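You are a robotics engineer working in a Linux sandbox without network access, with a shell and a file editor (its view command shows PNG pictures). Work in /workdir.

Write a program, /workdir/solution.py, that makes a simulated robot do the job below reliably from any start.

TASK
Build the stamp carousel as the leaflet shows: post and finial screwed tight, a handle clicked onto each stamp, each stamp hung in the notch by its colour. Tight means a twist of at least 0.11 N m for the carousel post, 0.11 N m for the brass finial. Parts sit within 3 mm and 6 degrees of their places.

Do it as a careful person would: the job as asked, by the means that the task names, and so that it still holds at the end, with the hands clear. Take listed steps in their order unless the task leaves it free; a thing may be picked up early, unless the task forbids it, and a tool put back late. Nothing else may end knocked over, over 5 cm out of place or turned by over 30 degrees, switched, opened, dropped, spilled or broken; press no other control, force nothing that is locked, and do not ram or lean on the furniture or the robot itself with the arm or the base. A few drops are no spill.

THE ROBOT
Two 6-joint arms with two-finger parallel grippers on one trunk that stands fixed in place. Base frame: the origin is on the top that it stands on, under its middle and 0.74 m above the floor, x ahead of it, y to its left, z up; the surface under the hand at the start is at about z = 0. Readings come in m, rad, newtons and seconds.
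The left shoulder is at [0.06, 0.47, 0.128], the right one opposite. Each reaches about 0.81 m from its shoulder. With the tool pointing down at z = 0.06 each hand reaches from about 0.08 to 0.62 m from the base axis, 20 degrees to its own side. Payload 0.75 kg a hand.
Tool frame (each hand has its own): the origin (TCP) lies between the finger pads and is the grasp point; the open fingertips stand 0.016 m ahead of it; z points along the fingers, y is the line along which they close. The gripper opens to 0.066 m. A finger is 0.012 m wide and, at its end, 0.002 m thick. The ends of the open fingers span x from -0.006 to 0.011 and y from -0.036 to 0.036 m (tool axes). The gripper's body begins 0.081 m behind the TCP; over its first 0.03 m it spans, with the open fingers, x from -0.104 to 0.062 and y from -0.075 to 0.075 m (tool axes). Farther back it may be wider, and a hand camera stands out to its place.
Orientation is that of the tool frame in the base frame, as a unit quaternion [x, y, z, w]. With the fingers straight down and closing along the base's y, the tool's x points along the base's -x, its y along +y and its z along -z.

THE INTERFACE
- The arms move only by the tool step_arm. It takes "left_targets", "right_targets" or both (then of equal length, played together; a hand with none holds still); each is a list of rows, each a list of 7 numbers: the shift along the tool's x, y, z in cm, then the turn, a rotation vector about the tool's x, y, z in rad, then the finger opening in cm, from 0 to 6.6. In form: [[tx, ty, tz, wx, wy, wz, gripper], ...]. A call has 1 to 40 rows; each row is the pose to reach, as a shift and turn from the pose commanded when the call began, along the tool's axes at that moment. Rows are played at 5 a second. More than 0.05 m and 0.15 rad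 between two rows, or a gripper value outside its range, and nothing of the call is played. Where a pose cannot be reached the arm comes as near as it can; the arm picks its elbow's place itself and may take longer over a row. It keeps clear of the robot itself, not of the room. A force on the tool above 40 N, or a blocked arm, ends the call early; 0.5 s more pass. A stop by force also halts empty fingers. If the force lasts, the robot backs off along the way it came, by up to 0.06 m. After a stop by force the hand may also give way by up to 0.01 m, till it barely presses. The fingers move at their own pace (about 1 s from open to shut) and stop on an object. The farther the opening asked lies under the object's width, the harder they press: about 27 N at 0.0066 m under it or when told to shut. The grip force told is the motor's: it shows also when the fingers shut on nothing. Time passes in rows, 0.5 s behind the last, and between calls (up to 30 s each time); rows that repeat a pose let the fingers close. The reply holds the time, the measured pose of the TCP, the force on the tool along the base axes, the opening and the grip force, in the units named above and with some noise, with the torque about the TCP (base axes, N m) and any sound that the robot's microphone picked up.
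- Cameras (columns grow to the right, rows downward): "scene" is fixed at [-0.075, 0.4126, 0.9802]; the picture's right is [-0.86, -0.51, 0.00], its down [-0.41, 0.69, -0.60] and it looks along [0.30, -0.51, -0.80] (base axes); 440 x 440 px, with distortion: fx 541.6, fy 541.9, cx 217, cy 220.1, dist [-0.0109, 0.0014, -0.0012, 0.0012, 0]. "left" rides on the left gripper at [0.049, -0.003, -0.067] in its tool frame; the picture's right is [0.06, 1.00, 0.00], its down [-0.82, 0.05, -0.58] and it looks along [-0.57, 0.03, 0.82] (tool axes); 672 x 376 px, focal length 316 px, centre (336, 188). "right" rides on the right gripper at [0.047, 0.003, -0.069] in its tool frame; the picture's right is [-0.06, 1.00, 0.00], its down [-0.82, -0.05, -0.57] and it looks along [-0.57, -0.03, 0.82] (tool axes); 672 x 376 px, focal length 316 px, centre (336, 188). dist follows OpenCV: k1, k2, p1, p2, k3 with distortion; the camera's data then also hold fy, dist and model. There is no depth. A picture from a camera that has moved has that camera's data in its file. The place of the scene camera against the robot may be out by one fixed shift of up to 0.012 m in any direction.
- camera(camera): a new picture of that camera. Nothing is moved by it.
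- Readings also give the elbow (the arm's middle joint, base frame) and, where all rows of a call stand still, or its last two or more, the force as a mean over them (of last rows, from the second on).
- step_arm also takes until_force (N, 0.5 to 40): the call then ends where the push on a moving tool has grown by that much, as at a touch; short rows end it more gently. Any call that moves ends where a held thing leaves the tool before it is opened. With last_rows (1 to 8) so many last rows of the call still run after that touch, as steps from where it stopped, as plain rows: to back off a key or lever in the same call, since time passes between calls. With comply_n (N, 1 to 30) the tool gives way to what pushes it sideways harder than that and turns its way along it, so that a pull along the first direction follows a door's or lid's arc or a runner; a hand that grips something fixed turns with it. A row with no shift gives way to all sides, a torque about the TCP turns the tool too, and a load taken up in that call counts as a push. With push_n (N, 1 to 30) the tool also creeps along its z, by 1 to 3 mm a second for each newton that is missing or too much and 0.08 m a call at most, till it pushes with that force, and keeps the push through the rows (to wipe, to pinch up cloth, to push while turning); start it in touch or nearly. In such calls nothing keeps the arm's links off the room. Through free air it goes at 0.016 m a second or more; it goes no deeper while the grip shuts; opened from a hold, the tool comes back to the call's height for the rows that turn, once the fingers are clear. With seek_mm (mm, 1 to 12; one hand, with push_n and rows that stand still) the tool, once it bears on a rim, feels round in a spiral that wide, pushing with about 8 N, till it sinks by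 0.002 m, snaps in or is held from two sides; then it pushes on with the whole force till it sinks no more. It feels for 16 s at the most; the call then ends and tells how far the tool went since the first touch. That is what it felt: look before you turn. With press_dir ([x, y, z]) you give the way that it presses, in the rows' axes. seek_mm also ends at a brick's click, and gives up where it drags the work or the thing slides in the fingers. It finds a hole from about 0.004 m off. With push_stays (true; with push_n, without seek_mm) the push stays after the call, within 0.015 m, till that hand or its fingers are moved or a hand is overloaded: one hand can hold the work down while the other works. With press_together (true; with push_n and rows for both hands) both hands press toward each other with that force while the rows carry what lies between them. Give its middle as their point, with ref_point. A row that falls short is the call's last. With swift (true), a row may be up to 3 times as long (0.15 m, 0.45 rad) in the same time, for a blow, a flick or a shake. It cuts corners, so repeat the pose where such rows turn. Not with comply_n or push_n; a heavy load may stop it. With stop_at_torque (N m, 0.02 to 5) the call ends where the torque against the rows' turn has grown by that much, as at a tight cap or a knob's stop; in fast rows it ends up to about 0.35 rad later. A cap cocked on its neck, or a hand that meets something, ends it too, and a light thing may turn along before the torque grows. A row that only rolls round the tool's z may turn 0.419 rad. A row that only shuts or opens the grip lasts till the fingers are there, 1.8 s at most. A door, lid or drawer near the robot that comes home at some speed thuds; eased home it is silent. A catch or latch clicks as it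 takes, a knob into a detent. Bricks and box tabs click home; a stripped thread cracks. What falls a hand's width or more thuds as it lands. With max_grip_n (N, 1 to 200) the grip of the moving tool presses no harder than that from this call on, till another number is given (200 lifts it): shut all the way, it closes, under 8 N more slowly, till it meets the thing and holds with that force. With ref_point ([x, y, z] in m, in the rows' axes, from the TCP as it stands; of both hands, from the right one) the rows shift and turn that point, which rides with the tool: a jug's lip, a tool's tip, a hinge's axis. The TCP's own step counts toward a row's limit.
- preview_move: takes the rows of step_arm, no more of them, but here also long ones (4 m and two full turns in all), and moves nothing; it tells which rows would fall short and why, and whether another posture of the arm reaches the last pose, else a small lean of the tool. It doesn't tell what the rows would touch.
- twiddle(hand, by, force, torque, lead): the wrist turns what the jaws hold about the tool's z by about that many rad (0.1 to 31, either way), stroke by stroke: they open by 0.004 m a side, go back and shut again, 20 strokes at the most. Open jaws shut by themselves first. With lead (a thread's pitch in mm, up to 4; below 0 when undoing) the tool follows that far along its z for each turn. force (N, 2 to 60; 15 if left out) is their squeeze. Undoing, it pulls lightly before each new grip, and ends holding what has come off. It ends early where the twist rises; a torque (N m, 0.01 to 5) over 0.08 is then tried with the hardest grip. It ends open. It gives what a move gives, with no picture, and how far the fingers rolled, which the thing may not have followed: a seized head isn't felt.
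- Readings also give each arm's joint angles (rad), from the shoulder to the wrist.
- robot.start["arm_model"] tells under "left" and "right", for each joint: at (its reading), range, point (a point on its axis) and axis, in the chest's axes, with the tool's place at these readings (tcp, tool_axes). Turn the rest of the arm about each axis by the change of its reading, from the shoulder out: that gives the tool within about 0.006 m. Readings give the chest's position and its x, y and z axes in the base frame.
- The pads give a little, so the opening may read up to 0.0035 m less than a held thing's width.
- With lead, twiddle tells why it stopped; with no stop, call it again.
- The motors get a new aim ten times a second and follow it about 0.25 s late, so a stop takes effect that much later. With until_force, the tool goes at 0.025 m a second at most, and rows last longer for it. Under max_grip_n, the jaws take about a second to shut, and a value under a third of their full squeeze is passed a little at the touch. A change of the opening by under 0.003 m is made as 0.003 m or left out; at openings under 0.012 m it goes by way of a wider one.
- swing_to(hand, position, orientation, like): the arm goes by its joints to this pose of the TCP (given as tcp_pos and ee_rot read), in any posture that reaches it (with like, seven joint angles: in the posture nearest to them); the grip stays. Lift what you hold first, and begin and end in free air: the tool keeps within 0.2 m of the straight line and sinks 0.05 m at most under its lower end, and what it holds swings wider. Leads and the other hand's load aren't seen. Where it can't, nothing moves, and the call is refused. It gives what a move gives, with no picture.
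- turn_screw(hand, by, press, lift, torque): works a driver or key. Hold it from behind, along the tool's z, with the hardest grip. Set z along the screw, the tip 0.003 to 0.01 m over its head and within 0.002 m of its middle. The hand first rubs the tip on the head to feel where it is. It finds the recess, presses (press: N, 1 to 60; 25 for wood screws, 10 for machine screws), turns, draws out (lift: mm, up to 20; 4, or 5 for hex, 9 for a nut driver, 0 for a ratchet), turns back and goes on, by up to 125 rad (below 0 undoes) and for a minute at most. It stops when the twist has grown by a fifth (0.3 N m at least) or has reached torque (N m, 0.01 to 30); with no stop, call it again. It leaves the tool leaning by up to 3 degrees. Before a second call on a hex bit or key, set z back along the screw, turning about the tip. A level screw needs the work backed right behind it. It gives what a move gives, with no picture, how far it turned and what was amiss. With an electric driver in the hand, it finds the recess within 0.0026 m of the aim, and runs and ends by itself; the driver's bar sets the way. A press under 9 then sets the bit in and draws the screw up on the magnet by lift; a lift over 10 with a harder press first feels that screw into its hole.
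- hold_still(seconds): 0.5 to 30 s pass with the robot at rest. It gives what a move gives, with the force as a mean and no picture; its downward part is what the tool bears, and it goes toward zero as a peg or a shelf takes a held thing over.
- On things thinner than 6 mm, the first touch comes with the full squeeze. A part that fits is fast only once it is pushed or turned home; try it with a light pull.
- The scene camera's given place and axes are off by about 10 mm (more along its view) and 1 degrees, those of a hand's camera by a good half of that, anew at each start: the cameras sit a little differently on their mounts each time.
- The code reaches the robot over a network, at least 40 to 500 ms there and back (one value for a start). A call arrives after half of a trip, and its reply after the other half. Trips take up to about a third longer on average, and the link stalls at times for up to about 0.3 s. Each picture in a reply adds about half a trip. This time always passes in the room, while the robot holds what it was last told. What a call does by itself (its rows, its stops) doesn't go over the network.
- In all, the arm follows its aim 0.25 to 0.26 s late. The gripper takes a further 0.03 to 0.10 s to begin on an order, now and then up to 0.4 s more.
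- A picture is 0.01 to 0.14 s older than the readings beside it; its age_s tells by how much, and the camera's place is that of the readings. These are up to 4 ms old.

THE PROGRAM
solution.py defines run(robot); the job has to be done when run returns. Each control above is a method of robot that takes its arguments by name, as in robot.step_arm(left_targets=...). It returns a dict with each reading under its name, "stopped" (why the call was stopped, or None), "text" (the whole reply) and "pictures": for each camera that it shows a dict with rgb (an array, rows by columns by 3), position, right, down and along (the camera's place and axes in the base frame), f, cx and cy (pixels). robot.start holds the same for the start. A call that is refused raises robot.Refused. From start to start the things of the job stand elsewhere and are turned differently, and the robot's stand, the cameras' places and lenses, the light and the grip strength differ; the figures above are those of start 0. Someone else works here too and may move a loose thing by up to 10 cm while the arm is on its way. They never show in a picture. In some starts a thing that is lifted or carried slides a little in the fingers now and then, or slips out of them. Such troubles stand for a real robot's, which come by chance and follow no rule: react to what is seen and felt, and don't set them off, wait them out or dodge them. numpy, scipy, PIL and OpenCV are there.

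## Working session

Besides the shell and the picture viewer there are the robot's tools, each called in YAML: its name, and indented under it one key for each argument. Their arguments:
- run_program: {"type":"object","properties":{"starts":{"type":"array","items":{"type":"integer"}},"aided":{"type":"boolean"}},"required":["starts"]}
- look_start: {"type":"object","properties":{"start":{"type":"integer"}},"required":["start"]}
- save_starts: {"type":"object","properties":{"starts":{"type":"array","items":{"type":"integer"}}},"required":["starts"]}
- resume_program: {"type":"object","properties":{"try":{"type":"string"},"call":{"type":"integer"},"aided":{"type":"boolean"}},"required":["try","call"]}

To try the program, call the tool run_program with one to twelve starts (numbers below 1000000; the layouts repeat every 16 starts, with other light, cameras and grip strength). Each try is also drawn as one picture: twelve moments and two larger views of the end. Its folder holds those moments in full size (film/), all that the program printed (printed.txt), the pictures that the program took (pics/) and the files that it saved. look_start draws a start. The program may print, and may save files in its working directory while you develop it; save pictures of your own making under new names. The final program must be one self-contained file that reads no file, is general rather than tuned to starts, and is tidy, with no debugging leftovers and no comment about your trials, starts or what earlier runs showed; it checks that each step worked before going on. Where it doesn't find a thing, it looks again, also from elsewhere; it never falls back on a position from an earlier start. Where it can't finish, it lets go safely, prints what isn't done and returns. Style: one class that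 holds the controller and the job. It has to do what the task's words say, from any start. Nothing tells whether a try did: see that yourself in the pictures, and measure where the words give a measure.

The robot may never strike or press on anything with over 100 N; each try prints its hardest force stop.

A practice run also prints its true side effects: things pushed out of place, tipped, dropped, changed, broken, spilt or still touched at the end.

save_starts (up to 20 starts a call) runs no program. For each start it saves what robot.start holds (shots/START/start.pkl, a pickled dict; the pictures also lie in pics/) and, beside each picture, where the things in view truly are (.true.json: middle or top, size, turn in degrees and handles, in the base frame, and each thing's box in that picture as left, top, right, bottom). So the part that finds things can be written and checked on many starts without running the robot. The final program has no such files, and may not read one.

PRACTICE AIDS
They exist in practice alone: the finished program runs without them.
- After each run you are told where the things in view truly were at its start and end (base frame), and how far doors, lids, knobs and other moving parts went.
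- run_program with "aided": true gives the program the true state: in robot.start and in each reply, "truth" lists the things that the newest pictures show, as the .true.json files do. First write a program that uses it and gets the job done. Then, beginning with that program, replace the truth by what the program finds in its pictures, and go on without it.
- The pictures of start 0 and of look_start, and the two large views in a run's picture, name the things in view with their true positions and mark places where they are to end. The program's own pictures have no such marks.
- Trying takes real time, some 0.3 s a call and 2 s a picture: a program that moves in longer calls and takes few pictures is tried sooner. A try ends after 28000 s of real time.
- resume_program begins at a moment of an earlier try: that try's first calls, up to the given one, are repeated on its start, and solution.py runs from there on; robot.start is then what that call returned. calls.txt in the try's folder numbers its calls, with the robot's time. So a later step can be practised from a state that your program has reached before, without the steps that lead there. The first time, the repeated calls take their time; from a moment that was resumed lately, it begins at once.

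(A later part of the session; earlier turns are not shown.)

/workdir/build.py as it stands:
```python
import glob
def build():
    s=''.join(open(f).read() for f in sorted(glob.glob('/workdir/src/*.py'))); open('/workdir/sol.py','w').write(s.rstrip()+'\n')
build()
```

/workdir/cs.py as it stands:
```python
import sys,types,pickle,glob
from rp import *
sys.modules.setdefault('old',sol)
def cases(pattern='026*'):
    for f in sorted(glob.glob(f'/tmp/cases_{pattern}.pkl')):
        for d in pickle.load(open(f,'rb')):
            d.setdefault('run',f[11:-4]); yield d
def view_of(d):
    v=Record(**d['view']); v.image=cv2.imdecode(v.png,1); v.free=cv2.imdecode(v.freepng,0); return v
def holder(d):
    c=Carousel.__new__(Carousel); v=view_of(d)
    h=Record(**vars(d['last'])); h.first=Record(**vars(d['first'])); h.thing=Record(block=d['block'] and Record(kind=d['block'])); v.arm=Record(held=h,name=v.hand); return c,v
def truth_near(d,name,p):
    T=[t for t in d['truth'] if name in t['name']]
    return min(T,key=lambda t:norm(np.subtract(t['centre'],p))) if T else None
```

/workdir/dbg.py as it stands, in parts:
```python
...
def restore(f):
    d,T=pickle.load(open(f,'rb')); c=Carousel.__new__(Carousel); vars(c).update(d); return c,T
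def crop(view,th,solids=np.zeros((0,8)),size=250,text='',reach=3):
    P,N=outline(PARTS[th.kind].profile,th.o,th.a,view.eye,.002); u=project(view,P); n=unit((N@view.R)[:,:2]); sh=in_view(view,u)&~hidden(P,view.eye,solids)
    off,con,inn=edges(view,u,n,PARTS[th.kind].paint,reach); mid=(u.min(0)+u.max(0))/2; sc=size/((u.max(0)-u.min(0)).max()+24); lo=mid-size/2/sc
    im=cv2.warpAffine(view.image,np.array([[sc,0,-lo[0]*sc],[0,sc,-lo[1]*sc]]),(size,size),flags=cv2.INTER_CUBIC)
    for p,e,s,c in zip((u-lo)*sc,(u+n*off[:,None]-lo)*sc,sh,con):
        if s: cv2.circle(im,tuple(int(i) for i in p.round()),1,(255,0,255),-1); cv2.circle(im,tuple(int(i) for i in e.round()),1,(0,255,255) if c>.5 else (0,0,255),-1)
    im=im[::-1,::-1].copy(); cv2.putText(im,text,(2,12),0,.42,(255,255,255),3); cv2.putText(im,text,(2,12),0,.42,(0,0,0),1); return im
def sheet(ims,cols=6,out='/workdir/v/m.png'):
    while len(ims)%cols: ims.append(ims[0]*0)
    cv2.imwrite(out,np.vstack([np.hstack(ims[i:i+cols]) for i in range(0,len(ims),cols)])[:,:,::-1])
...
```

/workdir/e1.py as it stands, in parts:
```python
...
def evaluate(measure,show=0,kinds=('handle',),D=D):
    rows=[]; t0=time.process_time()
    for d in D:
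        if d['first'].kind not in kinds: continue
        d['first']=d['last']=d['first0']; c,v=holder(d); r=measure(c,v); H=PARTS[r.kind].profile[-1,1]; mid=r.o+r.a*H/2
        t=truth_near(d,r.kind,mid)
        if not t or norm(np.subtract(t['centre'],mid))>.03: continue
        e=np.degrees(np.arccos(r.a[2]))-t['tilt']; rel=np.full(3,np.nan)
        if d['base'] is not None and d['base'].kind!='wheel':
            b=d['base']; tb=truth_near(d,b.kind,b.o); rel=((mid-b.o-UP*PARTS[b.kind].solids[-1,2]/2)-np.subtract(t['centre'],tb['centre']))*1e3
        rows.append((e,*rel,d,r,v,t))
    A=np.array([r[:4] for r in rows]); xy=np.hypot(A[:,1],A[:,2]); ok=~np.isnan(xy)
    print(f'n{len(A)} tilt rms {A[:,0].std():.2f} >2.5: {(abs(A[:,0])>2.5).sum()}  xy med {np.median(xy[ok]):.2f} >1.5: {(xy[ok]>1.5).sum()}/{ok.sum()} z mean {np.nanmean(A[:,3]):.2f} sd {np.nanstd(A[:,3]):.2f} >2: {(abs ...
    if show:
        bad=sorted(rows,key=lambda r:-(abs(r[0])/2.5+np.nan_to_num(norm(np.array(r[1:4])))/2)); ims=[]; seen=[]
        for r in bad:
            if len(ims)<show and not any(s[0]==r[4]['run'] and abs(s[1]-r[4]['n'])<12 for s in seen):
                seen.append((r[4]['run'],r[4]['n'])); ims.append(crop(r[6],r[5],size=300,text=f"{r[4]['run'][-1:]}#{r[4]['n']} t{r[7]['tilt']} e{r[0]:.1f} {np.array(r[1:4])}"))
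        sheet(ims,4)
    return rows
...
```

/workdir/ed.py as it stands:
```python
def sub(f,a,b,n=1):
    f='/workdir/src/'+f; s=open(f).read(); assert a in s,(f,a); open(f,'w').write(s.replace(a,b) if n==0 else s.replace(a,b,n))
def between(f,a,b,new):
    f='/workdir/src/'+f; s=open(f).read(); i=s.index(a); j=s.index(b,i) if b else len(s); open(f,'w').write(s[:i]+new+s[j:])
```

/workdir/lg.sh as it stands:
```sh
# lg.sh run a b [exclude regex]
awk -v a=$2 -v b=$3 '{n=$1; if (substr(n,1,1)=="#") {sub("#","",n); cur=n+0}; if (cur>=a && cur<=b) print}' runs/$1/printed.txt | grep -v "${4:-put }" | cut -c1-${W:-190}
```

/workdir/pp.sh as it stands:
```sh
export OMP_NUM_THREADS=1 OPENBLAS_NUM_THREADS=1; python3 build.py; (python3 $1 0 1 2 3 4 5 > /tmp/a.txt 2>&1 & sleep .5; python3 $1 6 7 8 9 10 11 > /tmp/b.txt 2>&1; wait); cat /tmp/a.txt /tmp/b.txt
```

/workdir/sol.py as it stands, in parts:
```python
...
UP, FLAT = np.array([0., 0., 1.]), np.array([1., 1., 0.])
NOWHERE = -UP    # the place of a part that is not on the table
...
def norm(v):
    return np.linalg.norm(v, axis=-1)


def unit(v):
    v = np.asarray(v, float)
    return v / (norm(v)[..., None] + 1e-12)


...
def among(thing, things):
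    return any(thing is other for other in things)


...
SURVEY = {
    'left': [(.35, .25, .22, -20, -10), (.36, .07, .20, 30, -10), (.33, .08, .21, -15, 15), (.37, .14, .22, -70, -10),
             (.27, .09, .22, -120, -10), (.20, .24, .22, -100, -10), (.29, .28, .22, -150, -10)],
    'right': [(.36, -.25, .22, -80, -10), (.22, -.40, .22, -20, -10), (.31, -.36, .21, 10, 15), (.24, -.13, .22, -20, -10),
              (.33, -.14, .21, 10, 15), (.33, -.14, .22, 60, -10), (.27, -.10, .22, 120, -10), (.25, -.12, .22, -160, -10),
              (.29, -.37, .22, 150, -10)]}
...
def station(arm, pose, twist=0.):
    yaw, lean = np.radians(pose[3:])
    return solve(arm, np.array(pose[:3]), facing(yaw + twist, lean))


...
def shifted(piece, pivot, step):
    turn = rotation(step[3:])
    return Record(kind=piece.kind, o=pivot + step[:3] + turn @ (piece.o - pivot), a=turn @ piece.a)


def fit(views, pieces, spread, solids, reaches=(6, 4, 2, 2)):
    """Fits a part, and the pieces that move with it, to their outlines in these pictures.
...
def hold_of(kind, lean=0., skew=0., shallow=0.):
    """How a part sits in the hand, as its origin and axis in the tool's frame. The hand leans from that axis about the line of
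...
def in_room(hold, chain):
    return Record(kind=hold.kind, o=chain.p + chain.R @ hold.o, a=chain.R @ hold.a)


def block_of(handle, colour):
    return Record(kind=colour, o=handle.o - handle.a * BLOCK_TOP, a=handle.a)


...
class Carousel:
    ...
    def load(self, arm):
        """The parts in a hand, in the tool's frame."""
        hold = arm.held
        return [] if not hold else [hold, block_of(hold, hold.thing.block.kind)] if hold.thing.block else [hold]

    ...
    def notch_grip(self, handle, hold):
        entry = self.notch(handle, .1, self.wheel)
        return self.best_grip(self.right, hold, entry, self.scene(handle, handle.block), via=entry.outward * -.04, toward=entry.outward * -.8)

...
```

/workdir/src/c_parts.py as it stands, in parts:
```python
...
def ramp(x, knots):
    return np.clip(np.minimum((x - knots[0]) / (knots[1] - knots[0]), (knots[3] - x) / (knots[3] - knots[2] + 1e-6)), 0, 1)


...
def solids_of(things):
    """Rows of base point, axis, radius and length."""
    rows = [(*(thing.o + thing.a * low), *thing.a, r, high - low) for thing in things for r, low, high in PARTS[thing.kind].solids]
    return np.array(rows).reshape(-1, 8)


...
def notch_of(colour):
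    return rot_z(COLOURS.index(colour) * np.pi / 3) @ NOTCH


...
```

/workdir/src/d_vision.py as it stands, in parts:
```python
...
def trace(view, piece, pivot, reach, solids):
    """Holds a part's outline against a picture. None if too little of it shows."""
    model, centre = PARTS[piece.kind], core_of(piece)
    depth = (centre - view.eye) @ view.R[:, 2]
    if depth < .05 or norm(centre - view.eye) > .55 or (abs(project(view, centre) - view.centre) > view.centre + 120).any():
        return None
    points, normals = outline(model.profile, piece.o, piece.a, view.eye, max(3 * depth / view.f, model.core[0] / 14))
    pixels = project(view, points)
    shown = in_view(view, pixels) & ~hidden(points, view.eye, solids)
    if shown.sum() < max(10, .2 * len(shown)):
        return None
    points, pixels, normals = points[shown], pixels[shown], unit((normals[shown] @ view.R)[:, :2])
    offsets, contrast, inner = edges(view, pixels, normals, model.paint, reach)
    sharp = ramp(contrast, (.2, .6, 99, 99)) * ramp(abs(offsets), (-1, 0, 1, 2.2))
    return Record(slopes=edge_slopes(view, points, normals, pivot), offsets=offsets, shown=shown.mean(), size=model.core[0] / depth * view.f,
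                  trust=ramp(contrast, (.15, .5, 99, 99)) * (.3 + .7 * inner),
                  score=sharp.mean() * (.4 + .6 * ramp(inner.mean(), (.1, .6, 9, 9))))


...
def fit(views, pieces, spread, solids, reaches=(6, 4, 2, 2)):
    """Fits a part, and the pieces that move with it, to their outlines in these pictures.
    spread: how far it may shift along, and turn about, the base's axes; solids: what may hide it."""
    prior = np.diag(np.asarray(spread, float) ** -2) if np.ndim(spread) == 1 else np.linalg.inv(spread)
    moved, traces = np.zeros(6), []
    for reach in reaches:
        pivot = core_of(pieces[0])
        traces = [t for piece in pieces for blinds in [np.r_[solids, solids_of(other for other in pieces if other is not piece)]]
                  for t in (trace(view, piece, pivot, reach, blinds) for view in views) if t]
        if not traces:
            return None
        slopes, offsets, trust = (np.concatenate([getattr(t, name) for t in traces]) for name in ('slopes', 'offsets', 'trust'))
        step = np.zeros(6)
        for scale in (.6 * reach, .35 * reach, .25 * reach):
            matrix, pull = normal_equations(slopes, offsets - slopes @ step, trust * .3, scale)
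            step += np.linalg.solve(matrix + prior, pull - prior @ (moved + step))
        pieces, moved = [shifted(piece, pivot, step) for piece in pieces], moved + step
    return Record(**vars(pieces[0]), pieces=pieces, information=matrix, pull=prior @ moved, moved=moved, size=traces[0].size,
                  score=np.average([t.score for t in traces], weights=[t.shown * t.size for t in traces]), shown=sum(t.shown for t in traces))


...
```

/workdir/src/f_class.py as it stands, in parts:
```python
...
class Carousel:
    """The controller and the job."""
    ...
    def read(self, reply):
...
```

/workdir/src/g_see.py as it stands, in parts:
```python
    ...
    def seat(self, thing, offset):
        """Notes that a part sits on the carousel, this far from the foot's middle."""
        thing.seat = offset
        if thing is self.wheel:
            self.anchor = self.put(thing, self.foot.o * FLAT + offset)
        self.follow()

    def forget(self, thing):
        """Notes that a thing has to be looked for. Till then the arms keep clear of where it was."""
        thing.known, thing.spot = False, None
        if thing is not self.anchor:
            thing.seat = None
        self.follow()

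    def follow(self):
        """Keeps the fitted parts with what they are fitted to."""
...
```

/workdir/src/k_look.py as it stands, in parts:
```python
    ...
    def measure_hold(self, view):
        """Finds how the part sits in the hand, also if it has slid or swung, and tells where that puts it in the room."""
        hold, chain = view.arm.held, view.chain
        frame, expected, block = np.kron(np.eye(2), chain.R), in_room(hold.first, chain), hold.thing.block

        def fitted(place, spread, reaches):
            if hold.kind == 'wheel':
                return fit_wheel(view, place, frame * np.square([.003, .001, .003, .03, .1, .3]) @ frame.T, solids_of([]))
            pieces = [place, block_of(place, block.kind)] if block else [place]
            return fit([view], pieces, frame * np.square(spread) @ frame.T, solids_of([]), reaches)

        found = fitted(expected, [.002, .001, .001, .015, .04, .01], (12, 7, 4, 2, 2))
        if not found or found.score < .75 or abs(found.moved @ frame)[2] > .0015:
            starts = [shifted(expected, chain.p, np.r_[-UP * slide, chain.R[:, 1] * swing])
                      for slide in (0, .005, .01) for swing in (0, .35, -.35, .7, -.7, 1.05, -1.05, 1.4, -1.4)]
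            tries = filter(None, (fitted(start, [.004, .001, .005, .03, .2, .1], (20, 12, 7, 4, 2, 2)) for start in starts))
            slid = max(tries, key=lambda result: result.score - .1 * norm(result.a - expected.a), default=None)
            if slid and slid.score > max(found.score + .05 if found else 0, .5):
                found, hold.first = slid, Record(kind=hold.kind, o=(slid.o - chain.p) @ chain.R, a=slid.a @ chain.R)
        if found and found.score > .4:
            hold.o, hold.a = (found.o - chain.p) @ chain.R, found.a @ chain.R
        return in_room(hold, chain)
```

```bash
cd /workdir && cat dbg.py | head -30; cat > d9.py <<'E'
from dbg import *
for st in map(int,sys.argv[1:]):
    c,T=restore(f'/tmp/s{st}.pkl')
    for t in c.blocks+c.handles: c.forget(t); t.o=NOWHERE
    for t,z in ((c.post,.026),(c.wheel,.096),(c.finial,.12)): c.seat(t,UP*z)
    for h,b in zip(c.handles,c.blocks): h.block=b
    for h in c.handles[1:]: c.seat(h,notch_of(h.block.kind))
    out=[]
    for yaw in np.arange(0,360,20):
        c.wheel_yaw=np.radians(yaw); c.follow(); h=c.handles[0]
        G=[(g.cost+2*abs(np.radians(l)),l,g) for l in (0,15,-15,28,-28) for g in [c.notch_grip(h,hold_of('handle',np.radians(l)))] if g]
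        if not G: out.append('----'); continue
        co,l,g=min(G,key=lambda x:x[0]); off=np.degrees(np.arccos(np.clip(unit(g.R[:,0]*FLAT)@g.place.outward,-1,1)))
        out.append(f'{co:.1f}'+(f'l{l}' if l else '')+(f'o{off:.0f}' if off>21 else ''))
    print(st,np.round(c.foot.o[:2],2),*out, [ [station(a,p,tw) is None for a in c.arms for p in SURVEY[a.name]].count(True) for tw in (0,.6,-.6)])
E
bash pp.sh d9.py; for i in 12 13 14 15; do python3 - <<E
import json,glob
T={}
for f in glob.glob('shots/$i/pics/*.true.json'):
    d=json.load(open(f))
    for t in (d if isinstance(d,list) else d.get('things',[])):
        if 'foot' in t['name']: T[t['name']]=t['centre']
print($i,T)
E
done
```

```text
import pickle,sys
from sol import *
import sol
np.set_printoptions(precision=2,suppress=True,linewidth=200)
def restore(f):
    d,T=pickle.load(open(f,'rb')); c=Carousel.__new__(Carousel); vars(c).update(d); return c,T
def crop(view,th,solids=np.zeros((0,8)),size=250,text='',reach=3):
    P,N=outline(PARTS[th.kind].profile,th.o,th.a,view.eye,.002); u=project(view,P); n=unit((N@view.R)[:,:2]); sh=in_view(view,u)&~hidden(P,view.eye,solids)
    off,con,inn=edges(view,u,n,PARTS[th.kind].paint,reach); mid=(u.min(0)+u.max(0))/2; sc=size/((u.max(0)-u.min(0)).max()+24); lo=mid-size/2/sc
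    im=cv2.warpAffine(view.image,np.array([[sc,0,-lo[0]*sc],[0,sc,-lo[1]*sc]]),(size,size),flags=cv2.INTER_CUBIC)
    for p,e,s,c in zip((u-lo)*sc,(u+n*off[:,None]-lo)*sc,sh,con):
        if s: cv2.circle(im,tuple(int(i) for i in p.round()),1,(255,0,255),-1); cv2.circle(im,tuple(int(i) for i in e.round()),1,(0,255,255) if c>.5 else (0,0,255),-1)
    im=im[::-1,::-1].copy(); cv2.putText(im,text,(2,12),0,.42,(255,255,255),3); cv2.putText(im,text,(2,12),0,.42,(0,0,0),1); return im
def sheet(ims,cols=6,out='/workdir/v/m.png'):
    while len(ims)%cols: ims.append(ims[0]*0)
    cv2.imwrite(out,np.vstack([np.hstack(ims[i:i+cols]) for i in range(0,len(ims),cols)])[:,:,::-1])
if __name__=='__main__':
    ims=[]
    for arg in sys.argv[1:]:
        st,k=arg.split(':'); c,T=restore(f'/tmp/s{st}.pkl'); o=np.array([t['centre'] for t in T if k in t['name'].split()][0])*[1,1,0]
        f=[x for x in c.things if x.kind=='foot'][0]; o+=f.o-np.array([t['centre'] for t in T if 'foot' in t['name']][0])*[1,1,0]; th=Record(kind=k,o=o,a=UP); S=solids_of([x for x in c.things if norm(x.o-o)>.01]); n=0
        for v in c.views:
            r=fit([v],k,o,UP,[.003,.003,.001,.01,.01,.01],S,(5,3,2))
            if r and r.shown>.5 and n<6: n+=1; ims.append(crop(v,r,S,text=f'{arg} s{r.score:.2f} v{r.shown:.1f} {norm(r.moved[:3])*1e3:.1f}'))
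    sheet(ims)
0 [ 0.27 -0.18] 0.1 0.2 0.2 0.2 0.2 0.1 0.1 0.1 0.1 0.1 0.0 0.0 0.0 0.0 0.1 0.1 0.1 0.1 [0, 0, 0]
1 [ 0.34 -0.21] 0.2 0.2 0.2 0.2 0.2 0.1 0.1 0.1 0.1 0.1 0.0 0.0 0.0 0.1 0.1 0.1 0.1 0.1 [0, 1, 0]
2 [ 0.42 -0.23] 0.2 0.2 0.2 0.2 0.1 0.1 0.1 0.1 0.1 0.0 0.0 0.0 0.0 0.1 0.1 0.1 0.1 0.1 [0, 1, 0]
3 [ 0.35 -0.18] 0.2 0.2 0.2 0.2 0.2 0.1 0.1 0.1 0.1 0.1 0.0 0.0 0.0 0.0 0.1 0.1 0.1 0.1 [0, 0, 0]
4 [ 0.25 -0.16] 0.1 0.2 0.2 0.2 0.2 0.2 0.1 0.1 0.1 0.1 0.1 0.0 0.0 0.0 0.1 0.1 0.1 0.1 [0, 1, 0]
5 [ 0.37 -0.14] 0.1 0.2 0.3 0.2 0.2 0.1 0.1 0.1 0.1 0.1 0.0 0.0 0.0 0.0 0.1 0.1 0.1 0.1 [0, 1, 0]
6 [ 0.35 -0.14] 0.1 0.2 0.2 0.2 0.2 0.1 0.1 0.1 0.1 0.1 0.0 0.0 0.0 0.0 0.1 0.1 0.1 0.1 [0, 1, 0]
7 [ 0.33 -0.15] 0.1 0.2 0.2 0.2 0.2 0.1 0.1 0.1 0.1 0.1 0.0 0.0 0.0 0.0 0.1 0.1 0.1 0.1 [0, 0, 0]
8 [ 0.31 -0.25] 0.2 0.2 0.2 0.2 0.2 0.1 0.1 0.1 0.1 0.1 0.0 0.0 0.0 0.1 0.1 0.1 0.1 0.1 [0, 0, 0]
9 [ 0.3  -0.11] 0.1 0.2 0.2 0.2 0.2 0.1 0.1 0.1 0.1 0.1 0.0 0.0 0.0 0.0 0.1 0.1 0.1 0.1 [0, 1, 0]
10 [ 0.39 -0.18] 0.2 0.2 0.2 0.2 0.2 0.1 0.1 0.1 0.1 0.1 0.0 0.0 0.0 0.1 0.1 0.1 0.1 0.1 [0, 0, 0]
11 [ 0.22 -0.15] 0.1 0.2 0.2 0.2 0.2 0.2 0.7l15 0.7l15 0.7l15 0.7l15 0.6l15 0.0 0.0 0.0 0.1 0.1 0.1 0.1 [0, 0, 0]
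12 {'carousel foot': [0.336, -0.135, 0.019]}
13 {'carousel foot': [0.427, -0.189, 0.019]}
14 {'carousel foot': [0.378, -0.143, 0.019]}
15 {'carousel foot': [0.105, -0.16, 0.019]}
```

```bash
cd /workdir && bash pp.sh d7.py; python3 - <<'E'
import re
s=open('/workdir/e1.py').read()
s=s.replace("d['first']=d['last']=d['first0']; c,v=holder(d)","d['first']=d['last']=d['first0']; c,v=holder(d)")
open('/workdir/e1.py','w').write(s)
E
export OMP_NUM_THREADS=1; python3 e1.py
```

```text
0 16s han l-52; yel l15; han l-15; han l52p1.4; han l-59; pur l28; han l52p1.2 r(0.37,0.03,a0.0)c4.9>r(0.41,-0.38,a1.0)c1.1; pin l0; han l78p1.2 LIE; han l45;
1 23s han l-90 LIE; han l28; han l40; gre l15; han l-59; blu l28; han l52p1.2; han l90 LIE; han l45; han l-90p1.4 LIE; han l-45;
2 14s han l-90 LIE; red l-15; han l-28; han l40; han l52; han l-66; pur l15; han l-45; pin l15; han l-66p1.2 r(0.31,-0.06,a0.1)c3.3>r(0.41,-0.41,a1.0)c1.6;
3 19s fin l15; red l15; han l52; yel l15; han l-66; han l-66p1.4; han l120p1.4 LIE; han l-45; han l-120!p1.2 r(0.48,-0.01,a-0.2)c8.8>r(0.39,-0.36,a0.1)c1.7 LIE; han l45; han l90!p2.6 r(0.51,-0.00,a-0.2)c10.9>r(0.44,-0.34,a0.1)c1.3 LIE; han l-59;
4 13s han l52; fin l15; red l15; yel l-15; han l28; han l52; han l52; han l-59; pin l-40; han l-66p1.4;
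5 10s pur l0; han l-66; fin l15; red l28; yel l28; han l-28; gre l28; han l40; han l52; han l-52; han l45;
6 15s han l-90 LIE; han l-66; fin l15; red l15; han l-52; gre l15; han l-66; blu l-40; han l-66p1.2; han l-66p1.2; han l-45p1.2;
7 23s gre l0; fin l28; red l15; han l-28; han l-28; han l52; han l-66p1.4 l(0.45,0.19,a0.1)c2.5>l(0.25,-0.05,a1.0)c3.0; pur l15; han l-105p1.4 LIE; han l45; han l-90p1.2 LIE; han l-45;
8 15s red l0; fin l28; han l-15; gre l28; han l-52; han l52; han l-45; han l52p1.4 r(0.43,-0.18,a0.1)c3.7>r(0.38,-0.42,a1.0)c1.2;
9 18s han l-66; pos l15; fin l40; red l28; yel l0; gre l28; han l-15; blu l-40; han l-59; han l52p1.2 r(0.30,0.15,a0.3)c3.9>r(0.29,-0.41,a1.0)c1.1; pin l-15; han l90 l(0.51,0.16,a0.1)c0.2>l(0.15,0.11,a0.1)c4.4 LIE; han l52;
10 15s han l-66p1.2; fin l15; han l-28; gre l15; han l-52; han l-45; pur l0; han l78 LIE; han l-59; pin l15; 
   NO MOVE [('handle', array([0.53, 0.05, 0.01]), array([-0.06, -1.  ,  0.07]))]

11 15s han l-66; han l45; han l78 LIE; han l-45; blu l0; han l-66; pur l28; han l-66; han l-66 l(0.51,0.11,a-0.2)c1.4>l(0.26,0.03,a1.0)c3.6;
n265 tilt rms 15.17 >2.5: 61  xy med 0.78 >1.5: 31/146 z mean -0.03 sd 5.70 >2: 39 cpu 0.227
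n20 tilt rms 0.65 >2.5: 0  xy med 0.48 >1.5: 0/16 z mean 0.51 sd 0.37 >2: 0 cpu 0.146
n17 tilt rms 0.57 >2.5: 0  xy med nan >1.5: 0/0 z mean nan sd nan >2: 0 cpu 0.014
numpy/_core/fromnumeric.py:3860: RuntimeWarning: Mean of empty slice.
  return _methods._mean(a, axis=axis, dtype=dtype,
numpy/_core/_methods.py:144: RuntimeWarning: invalid value encountered in scalar divide
  ret = ret.dtype.type(ret / rcount)
/workdir/e1.py:16: RuntimeWarning: Mean of empty slice
  print(f'n{len(A)} tilt rms {A[:,0].std():.2f} >2.5: {(abs(A[:,0])>2.5).sum()}  xy med {np.median(xy[ok]):.2f} >1.5: {(xy[ok]>1.5).sum()}/{ok.sum()} z mean {np.nanmean(A[:,3]):.2f} sd {np.nanstd(A[:,3]):.2f} >2: {(abs(A[ok,3])>2).sum()} cpu {(time.process_time()-t0)/len(A):.3f}')
numpy/lib/_nanfunctions_impl.py:2015: RuntimeWarning: Degrees of freedom <= 0 for slice.
  var = nanvar(a, axis=axis, dtype=dtype, out=out, ddof=ddof,
```

```bash
cd /workdir && export OMP_NUM_THREADS=1; cat > e4.py <<'E'
from e2 import *
evaluate(Carousel.measure_hold,12,D=G)
E
python3 e4.py; python3 - <<'E'
import json,glob
for i in (12,13,14,15):
    T={}
    for f in glob.glob(f'shots/{i}/pics/*.true.json'):
        d=json.load(open(f))
        for t in (d if isinstance(d,list) else d.get('things',[])):
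            T[t['name'],tuple(t['centre'])]=t
    print(i,'; '.join(f"{n.replace(' stamp block','').replace('carousel ','').replace('stamp handle','h')} {c[0]:.2f},{c[1]:.2f}"+(' L' if t.get('tilt',0)>30 else '') for (n,c),t in T.items()))
E
ls shots/15/pics
```

```text
n229 tilt rms 10.45 >2.5: 38  xy med 0.64 >1.5: 14/121 z mean 1.68 sd 2.14 >2: 19 cpu 0.202
12 foot 0.34,-0.14; wheel 0.42,-0.41; red 0.45,-0.26; yellow 0.16,-0.12; green 0.15,-0.32; blue 0.24,0.16; purple 0.25,0.09; pink 0.41,0.19; post 0.22,-0.23; brass finial 0.24,-0.42; h 0.36,0.07 L; h 0.32,0.05 L; h 0.45,0.01 L; h 0.48,0.11; h 0.48,0.06; h 0.49,-0.11 L
13 foot 0.43,-0.19; wheel 0.39,-0.40; red 0.23,-0.06; yellow 0.30,-0.08; green 0.20,0.15; blue 0.27,0.13; purple 0.59,0.14; pink 0.26,0.04; post 0.19,-0.18; brass finial 0.21,-0.30; h 0.41,0.18 L; h 0.36,0.11 L; h 0.37,-0.04 L; h 0.43,0.12; h 0.45,0.07 L; h 0.41,-0.02 L
14 foot 0.38,-0.14; wheel 0.35,-0.43; red 0.18,0.21; yellow 0.15,0.03; green 0.36,0.18; blue 0.12,-0.07; purple 0.23,0.03; pink 0.27,-0.28; post 0.36,-0.31; h 0.36,0.12 L; h 0.42,0.07 L; h 0.35,0.03 L; h 0.54,0.11 L; h 0.48,0.06; h 0.49,-0.07 L; peg board 0.45,0.06
15 foot 0.10,-0.16; wheel 0.37,-0.34; red 0.36,-0.18; yellow 0.55,0.07; green 0.24,-0.20; blue 0.29,0.14; purple 0.11,0.01; pink 0.26,-0.10; post 0.22,-0.32; brass finial 0.13,-0.37; h 0.33,0.11 L; h 0.29,0.01 L; h 0.35,-0.10 L; h 0.40,0.11 L; h 0.44,0.05 L; h 0.42,-0.11 L
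000_left.json
000_left.png
000_left.true.json
000_right.json
000_right.png
000_right.true.json
000_scene.json
000_scene.png
000_scene.true.json
```

View /workdir/v/m.png

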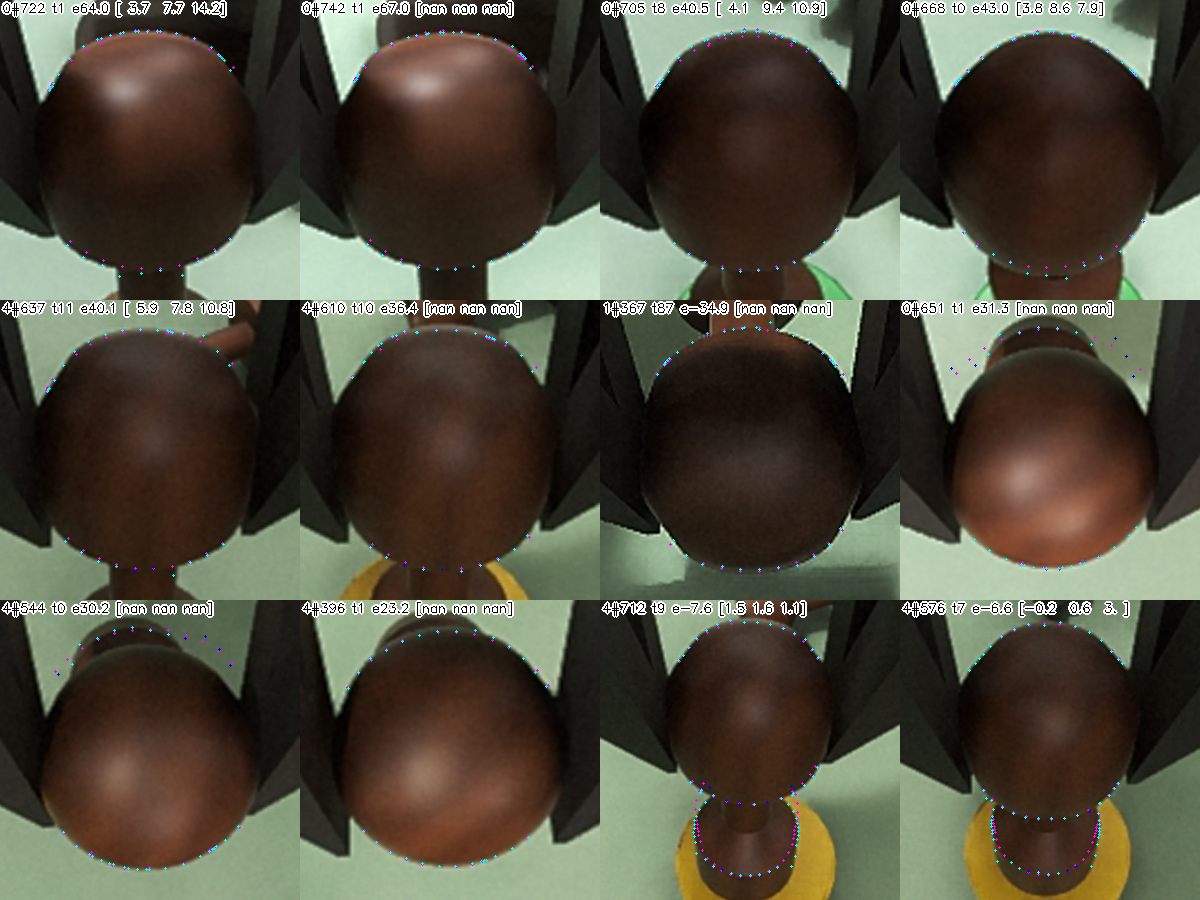

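View /workdir/shots/15/pics/000_scene.png

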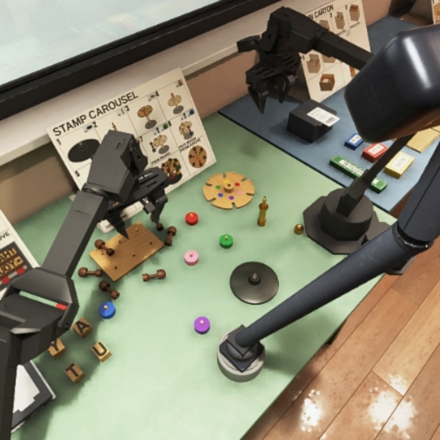

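```bash
cd /workdir && export OMP_NUM_THREADS=1; cat > /tmp/e.py <<'E'
from ed import *
sub('d_vision.py',"shown=sum(t.shown for t in traces))","shown=sum(t.shown for t in traces),\n                  support=sum(len(t.offsets) * (t.score - .35) for t in traces))")
between('k_look.py',"            slid = max(tries","        if found and found.score > .4:",'''            slid = max(tries, key=lambda result: result.support * (1 - .15 * norm(result.a - expected.a)), default=None)
            if slid and slid.score > .5 and (not found or slid.support > 1.1 * found.support):
                found, hold.first = slid, Record(kind=hold.kind, o=(slid.o - chain.p) @ chain.R, a=slid.a @ chain.R)
''')
E
python3 /tmp/e.py; python3 build.py; python3 e4.py
```

```text
n229 tilt rms 2.36 >2.5: 24  xy med 0.62 >1.5: 7/121 z mean 1.32 sd 0.77 >2: 17 cpu 0.206
```

View /workdir/v/m.png

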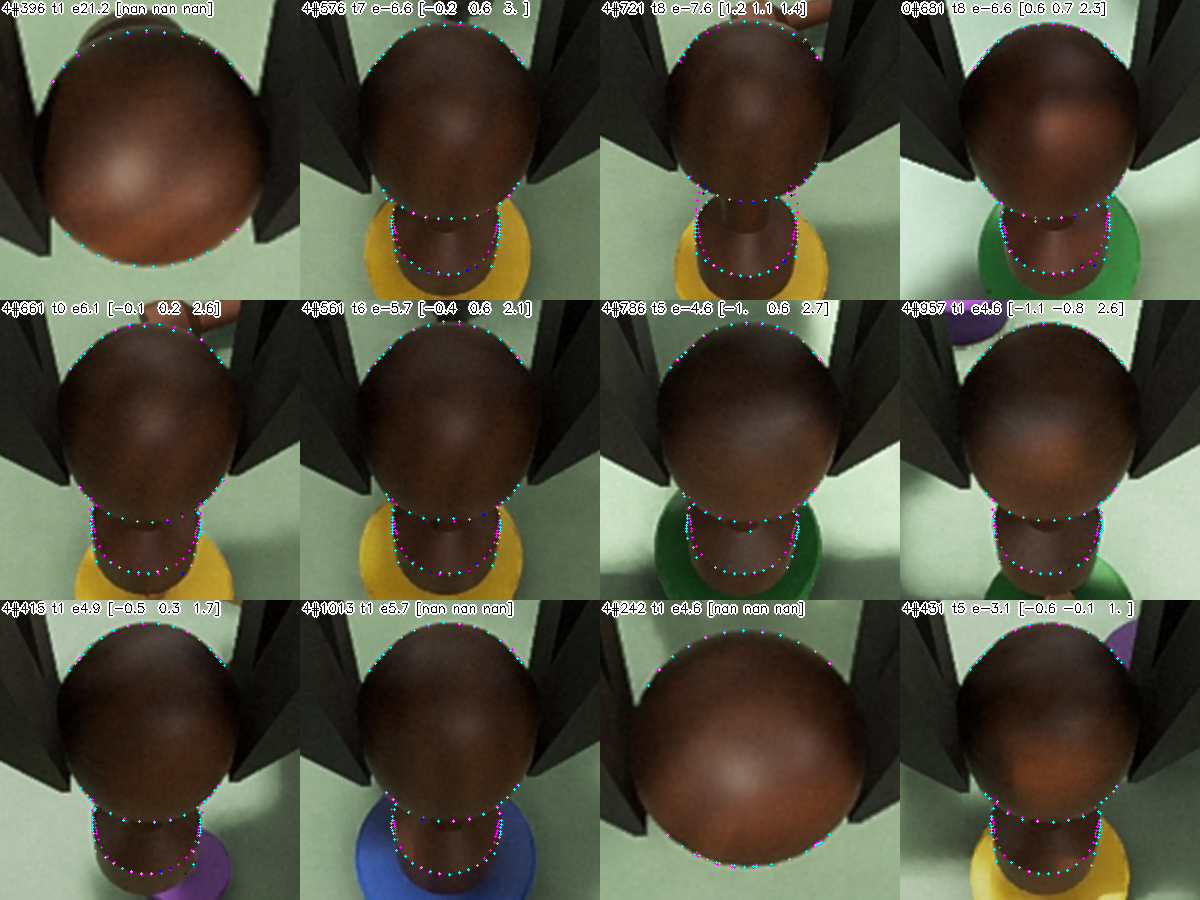

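```bash
cd /workdir && export OMP_NUM_THREADS=1; cat > e5.py <<'E'
from e2 import *
for d in G:
    if (d['run'][-1],d['n']) in (('4',576),('4',721),('0',681),('4',415),('4',957),('4',1013),('4',396)):
        d['first']=d['last']=d['first0']; c,v=holder(d); chain=v.chain; frame=np.kron(np.eye(2),chain.R); ex=in_room(v.arm.held.first,chain)
        t=truth_near(d,'handle',ex.o+ex.a*.028); pitch=lambda r:np.degrees(np.arctan2((r.a@chain.R)[0],-(r.a@chain.R)[2]))
        s=lambda r:f'p{pitch(r):.1f} t{np.degrees(np.arccos(r.a[2])):.1f} s{r.score:.2f} u{r.support:.0f}' if r else '-'
        f=lambda p,sp,re:fit([v],[p],frame*np.square(sp)@frame.T,solids_of([]),re)
        print(d['run'][-1],d['n'],'true tilt',t['tilt'],f'first p{pitch(ex):.1f}','narrow',s(f(ex,[.002,.001,.001,.015,.04,.01],(12,7,4,2,2))))
        print('    ',' | '.join(s(f(shifted(ex,chain.p,np.r_[0*UP,chain.R[:,1]*w]),[.004,.001,.005,.03,.2,.1],(20,12,7,4,2,2))) for w in (0,.17,-.17,.35,-.35)))
E
python3 e5.py
```

```text
0 681 true tilt 8 first p-0.1 narrow p-4.0 t7.8 s0.72 u49
     p-4.0 t7.8 s0.71 u48 | p-4.0 t7.8 s0.70 u47 | p2.5 t1.2 s0.88 u69 | p-18.0 t21.9 s0.34 u-2 | p15.6 t11.9 s0.62 u22
4 396 true tilt 1 first p52.2 narrow p52.4 t1.9 s0.57 u27
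     p52.1 t1.9 s0.56 u21 | p52.0 t1.8 s0.56 u21 | p52.1 t1.9 s0.55 u20 | p30.9 t19.8 s0.78 u23 | p83.7 t33.3 s0.25 u-18
4 415 true tilt 1 first p0.4 narrow p0.5 t0.3 s0.59 u31
     p0.6 t0.1 s0.58 u30 | p0.6 t0.2 s0.57 u29 | p0.7 t0.1 s0.58 u30 | p-22.9 t23.6 s0.28 u-13 | p18.4 t17.8 s0.35 u-0
4 576 true tilt 7 first p0.2 narrow p-0.8 t6.9 s0.63 u37
     p-0.6 t6.6 s0.64 u38 | p-0.6 t6.7 s0.63 u36 | p-0.6 t6.6 s0.64 u38 | p-15.8 t21.9 s0.32 u-5 | p17.9 t12.0 s0.51 u16
4 721 true tilt 8 first p0.1 narrow p-2.7 t0.4 s0.63 u39
     p-11.2 t8.9 s0.59 u39 | p-11.2 t8.9 s0.59 u39 | p12.2 t14.5 s0.47 u15 | p-27.7 t25.4 s0.30 u-9 | p17.9 t20.3 s0.32 u-3
4 957 true tilt 1 first p0.0 narrow p-0.7 t1.2 s0.57 u29
     p-0.6 t1.0 s0.55 u26 | p-0.6 t1.1 s0.55 u26 | p-0.6 t1.0 s0.55 u26 | p-13.6 t14.7 s0.24 u-20 | p18.8 t18.4 s0.48 u10
4 1013 true tilt 1 first p0.1 narrow p-0.9 t0.3 s0.74 u51
     p-0.3 t0.8 s0.75 u52 | p-0.4 t0.8 s0.75 u52 | p-0.3 t0.8 s0.76 u54 | p-7.3 t6.3 s0.17 u-26 | p16.9 t18.1 s0.48 u13
```

```bash
cd /workdir && export OMP_NUM_THREADS=1; cat > e6.py <<'E'
from e2 import *
ims=[]
for d in G:
    if (d['run'][-1],d['n']) in (('4',576),('0',681),('4',415),('4',957),('4',1013),('4',396)):
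        d['first']=d['last']=d['first0']; c,v=holder(d); chain=v.chain; frame=np.kron(np.eye(2),chain.R); ex=in_room(v.arm.held.first,chain)
        r=fit([v],[ex],frame*np.square([.002,.001,.001,.015,.04,.01])@frame.T,solids_of([]),(12,7,4,2,2))
        ims.append(crop(v,r,size=420,text=f"{d['n']} s{r.score:.2f} {(r.moved@frame)[:3]*1e3}"))
sheet(ims,3)
E
python3 e6.py
```

```text
(no output)
```

View /workdir/v/m.png

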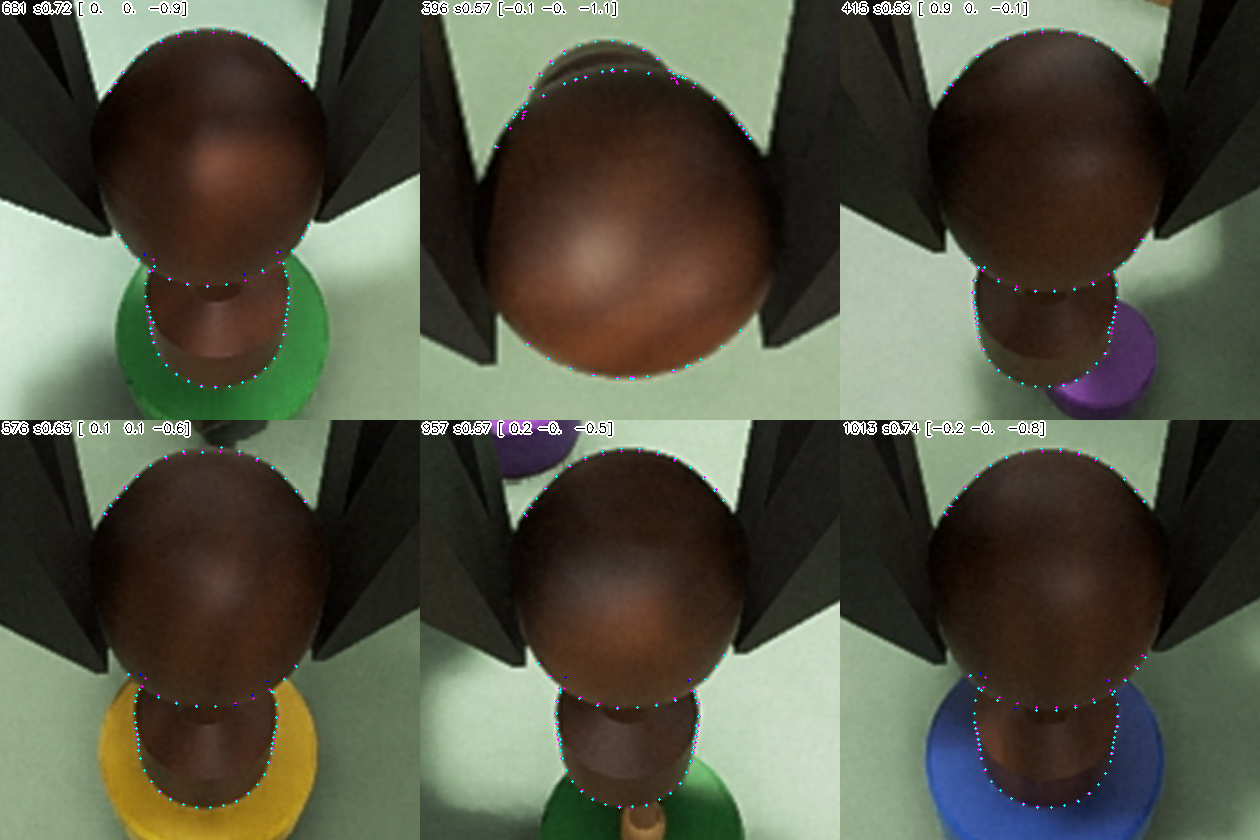

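```bash
cd /workdir && export OMP_NUM_THREADS=1; cat > /tmp/e.py <<'E'
from ed import *
sub('d_vision.py',"trust=ramp(contrast, (.15, .5, 99, 99)) * (.3 + .7 * inner),\n                  score=","trust=ramp(contrast, (.15, .5, 99, 99)) * (.3 + .7 * inner), sharp=sharp * ramp(contrast, (-1, 1.5, 99, 99)),\n                  score=")
sub('d_vision.py',"support=sum(len(t.offsets) * (t.score - .35) for t in traces))","sharp=np.concatenate([t.sharp for t in traces]))")
between('k_look.py',"        if not found or found.score < .75","        return in_room(hold, chain)",'''        if not found or found.sharp.mean() < .7 or abs(found.moved @ frame)[2] > .0015:
            starts = [shifted(expected, chain.p, np.r_[-UP * slide, chain.R[:, 1] * swing])
                      for slide in (0, .005, .01) for swing in (0, .35, -.35, .7, -.7, 1.05, -1.05, 1.4, -1.4)]
            tries = [fitted(start, [.004, .001, .005, .03, .2, .1], (20, 12, 7, 4, 2, 2)) for start in starts]
            found = max(filter(None, [found] + tries), default=None,
                        key=lambda result: (result.sharp - .4).sum() * (1.1 if result is found else 1 - .15 * norm(result.a - expected.a)))
            if among(found, tries) and found and found.sharp.mean() > .6:
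                hold.first = Record(kind=hold.kind, o=(found.o - chain.p) @ chain.R, a=found.a @ chain.R)
        if found and found.sharp.mean() > .45:
            hold.o, hold.a = (found.o - chain.p) @ chain.R, found.a @ chain.R
''')
E
python3 /tmp/e.py; python3 build.py; python3 e4.py; cat > e7.py <<'E'
from e2 import *
for kinds in (('handle',),('post',),('finial',)):
  S=[]
  for d in (G if kinds==('handle',) else D):
    if d['first0'].kind not in kinds: continue
    d['first']=d['last']=d['first0']; c,v=holder(d); chain=v.chain; frame=np.kron(np.eye(2),chain.R); ex=in_room(v.arm.held.first,chain)
    r=fit([v],[ex]+([block_of(ex,d['block'])] if d['block'] else []),frame*np.square([.002,.001,.001,.015,.04,.01])@frame.T,solids_of([]),(12,7,4,2,2)); S.append(r.sharp.mean() if r else 0)
  print(kinds,np.percentile(S,[0,2,5,10,25,50,75,100])*100)
# the swung stamps
B=[d for d in D if d['first0'].kind=='handle' and not any(d is g for g in G)]
evaluate(Carousel.measure_hold,0,D=B)
for d in B:
    d['first']=d['last']=d['first0']; c,v=holder(d); r=c.measure_hold(v); t=truth_near(d,'handle',r.o+r.a*.028)
    print(d['run'][-1],d['n'],d['block'],t and t['tilt'],round(np.degrees(np.arccos(r.a[2]))),end=' | ')
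E
python3 e7.py
```

```text
n229 tilt rms 0.81 >2.5: 4  xy med 0.60 >1.5: 5/121 z mean 1.07 sd 0.95 >2: 9 cpu 0.053
('handle',) [ 32.   47.7  60.4  76.4  89.4  94.4  96.1 100. ]
('post',) [66.4 66.6 66.9 67.1 74.1 85.1 87.7 90.3]
('finial',) [88.1 88.2 88.3 89.  90.1 91.  93.1 97.9]
n41 tilt rms 29.48 >2.5: 28  xy med 13.65 >1.5: 21/27 z mean -0.09 sd 9.19 >2: 21 cpu 0.334
0 771 green 30 31 | 0 773 green 67 68 | 0 1056 None 166 166 | 0 1071 None 72 69 | 2 421 None 70 67 | 2 515 None 1 1 | 2 634 purple 50 52 | 2 727 None 1 1 | 2 729 None 1 2 | 2 731 None 4 4 | 2 733 None 4 77 | 2 735 None 3 42 | 2 739 None 1 75 | 2 741 None 2 70 | 2 743 None 2 71 | 2 745 None 2 71 | 2 754 None 2 70 | 2 764 None 2 70 | 2 774 None 2 68 | 2 785 None 2 74 | 2 793 None 2 72 | 2 804 None 2 68 | 2 815 None 2 69 | 2 825 None 2 71 | 2 844 None 1 2 | 2 846 None 5 6 | 2 848 None 10 43 | 2 850 None 6 55 | 2 852 None 5 55 | 2 856 None 5 53 | 2 858 None 6 54 | 2 860 None 6 55 | 2 862 None 6 54 | 2 872 None 5 58 | 2 882 None 6 54 | 2 894 None 5 54 | 2 904 None 6 54 | 2 912 None 6 55 | 2 923 None 6 54 | 2 933 None 6 54 | 2 958 None 1 1 | 2 960 None 1 1 | 2 963 None 1 1 | 4 1040 blue 107 43 | 
```

```bash
cd /workdir && export OMP_NUM_THREADS=1; cat > e8.py <<'E'
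from e2 import *
ims=[]
for d in D:
    if (d['run'][-1],d['n']) in (('2',731),('2',733),('2',735),('2',741),('2',848),('2',850),('2',860),('4',1040)):
        d['first']=d['last']=d['first0']; c,v=holder(d); r=c.measure_hold(v); t=truth_near(d,'handle',r.o+r.a*.028)
        ims.append(crop(v,r,size=300,text=f"{d['n']} t{t['tilt']} {np.degrees(np.arccos(r.a[2])):.0f} w{v.width*1e3:.1f}"))
rows=evaluate(Carousel.measure_hold,D=G)
for r in sorted(rows,key=lambda r:-abs(r[0]))[:4]: ims.append(crop(r[6],r[5],size=300,text=f"{r[4]['run'][-1:]}#{r[4]['n']} t{r[7]['tilt']} e{r[0]:.1f} {np.array(r[1:4])}"))
sheet(ims,4)
E
python3 e8.py; bash lg.sh 026_start2 700 737 | head -30
```

```text
n229 tilt rms 0.81 >2.5: 4  xy med 0.60 >1.5: 5/121 z mean 1.07 sd 0.95 >2: 9 cpu 0.052
        #701 t980 settle R [ 515.7 -253.3  103.1]  1.5 2 -> [ 0.2 -1.3  0.4]
        #702 t980 spot  handle[ 516.  -253.7   19.5] -> handle[ 515.9 -253.8   18.7]s0.96/0.7
        #704 t982 settle R [ 515.7 -253.8  102.9]  1.5 2 -> [-0.1 -0.1  0.1]
        #706 t985 settle R [ 515.7 -253.8   72.6]  1.5 2 12.0 -> [-0.3 -0.6 -0.8]
        #707 t986 forget handle[ 516.  -253.7   19.5]
      #708 t987 set_down R True
        #710 t992 measure_hold  -> handle[308.9 -92.9  20.1] in hand [ 3.4  0.   9.3] w23.6
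        #712 t994 settle R [309.1 -95.2  56.1]  1.5 2 12.0 -> [ 0.2  2.8  2.9]
        #713 t995 lower R 51.1 -> 7.9
          #714 t996 press R 0 -> [309.4 -92.4  59. ] F[0.6, 0.6, 8.8]
        #716 t998 release R 40.0 -> handle[310.2 -91.3   5.9]
          #717 t998 forget handle[310.2 -91.3   0. ]
        #717 t998 spot  handle[309.6 -93.3  19.7] -> handle[309.5 -93.1  19.9]s0.94/1.0
    #717 t998 pick R handle[309.6 -93.3  19.7] lean0 skew0.0 price0.0 c0.0 open40
      #719 t1000 spot  handle[309.2 -92.9  19.7] -> handle[308.8 -93.   19.6]s0.95/1.0
      #721 t1003 settle R [306.5 -94.5 103.7]  1.5 2 -> [ 0.3  0.5 -0.2]
      #723 t1005 settle R [306.5 -94.5  72.4]  1.5 2 12.0 -> [-0.3 -0.3 -2.6]
      #724 t1006 forget handle[309.2 -92.9  19.7]
    #725 t1007 insert pink[251.8 -68.6  -0. ]
      #727 t1009 measure_hold  -> handle[252.9 -68.6  48.3]a[  2.4   2.4  99.9] in hand [ 4.   0.1  6.7] w23.4
      #727 t1009 spot  pink[251.8 -68.6  -0. ] -> pink[252.  -69.2   0.1]s0.67/0.8
      #729 t1010 measure_hold  -> handle[253.1 -68.   48.2]a[ 3.3 -0.1 99.9] in hand [ 3.9  0.1  6.8] w23.4
      #729 t1010 spot  pink[251.8 -68.6  -0. ] -> pink[251.8 -68.5   0.1]s0.64/0.7
      #731 t1012 measure_hold  -> handle[255.5 -66.9  35.3] in hand [ 3.9  0.1  6.8] w20.1
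      #731 t1012 spot  pink[251.8 -68.6  -0. ] -> pink[252.1 -68.8   0.1]s0.80/0.7
      #733 t1013 measure_hold  -> handle[254.5 -67.1  33.7] in hand [ 3.9  0.1  6.8] w19.8
      #733 t1013 spot  pink[251.8 -68.6  -0. ] -> pink[251.7 -68.5   0.2]s0.83/0.7
      #735 t1014 measure_hold  -> handle[253.8 -67.2  33.4] in hand [ 3.9  0.1  6.8] w19.8
      #735 t1014 spot  pink[251.8 -68.6  -0. ] -> pink[251.5 -68.8   0.2]s0.84/0.7
```

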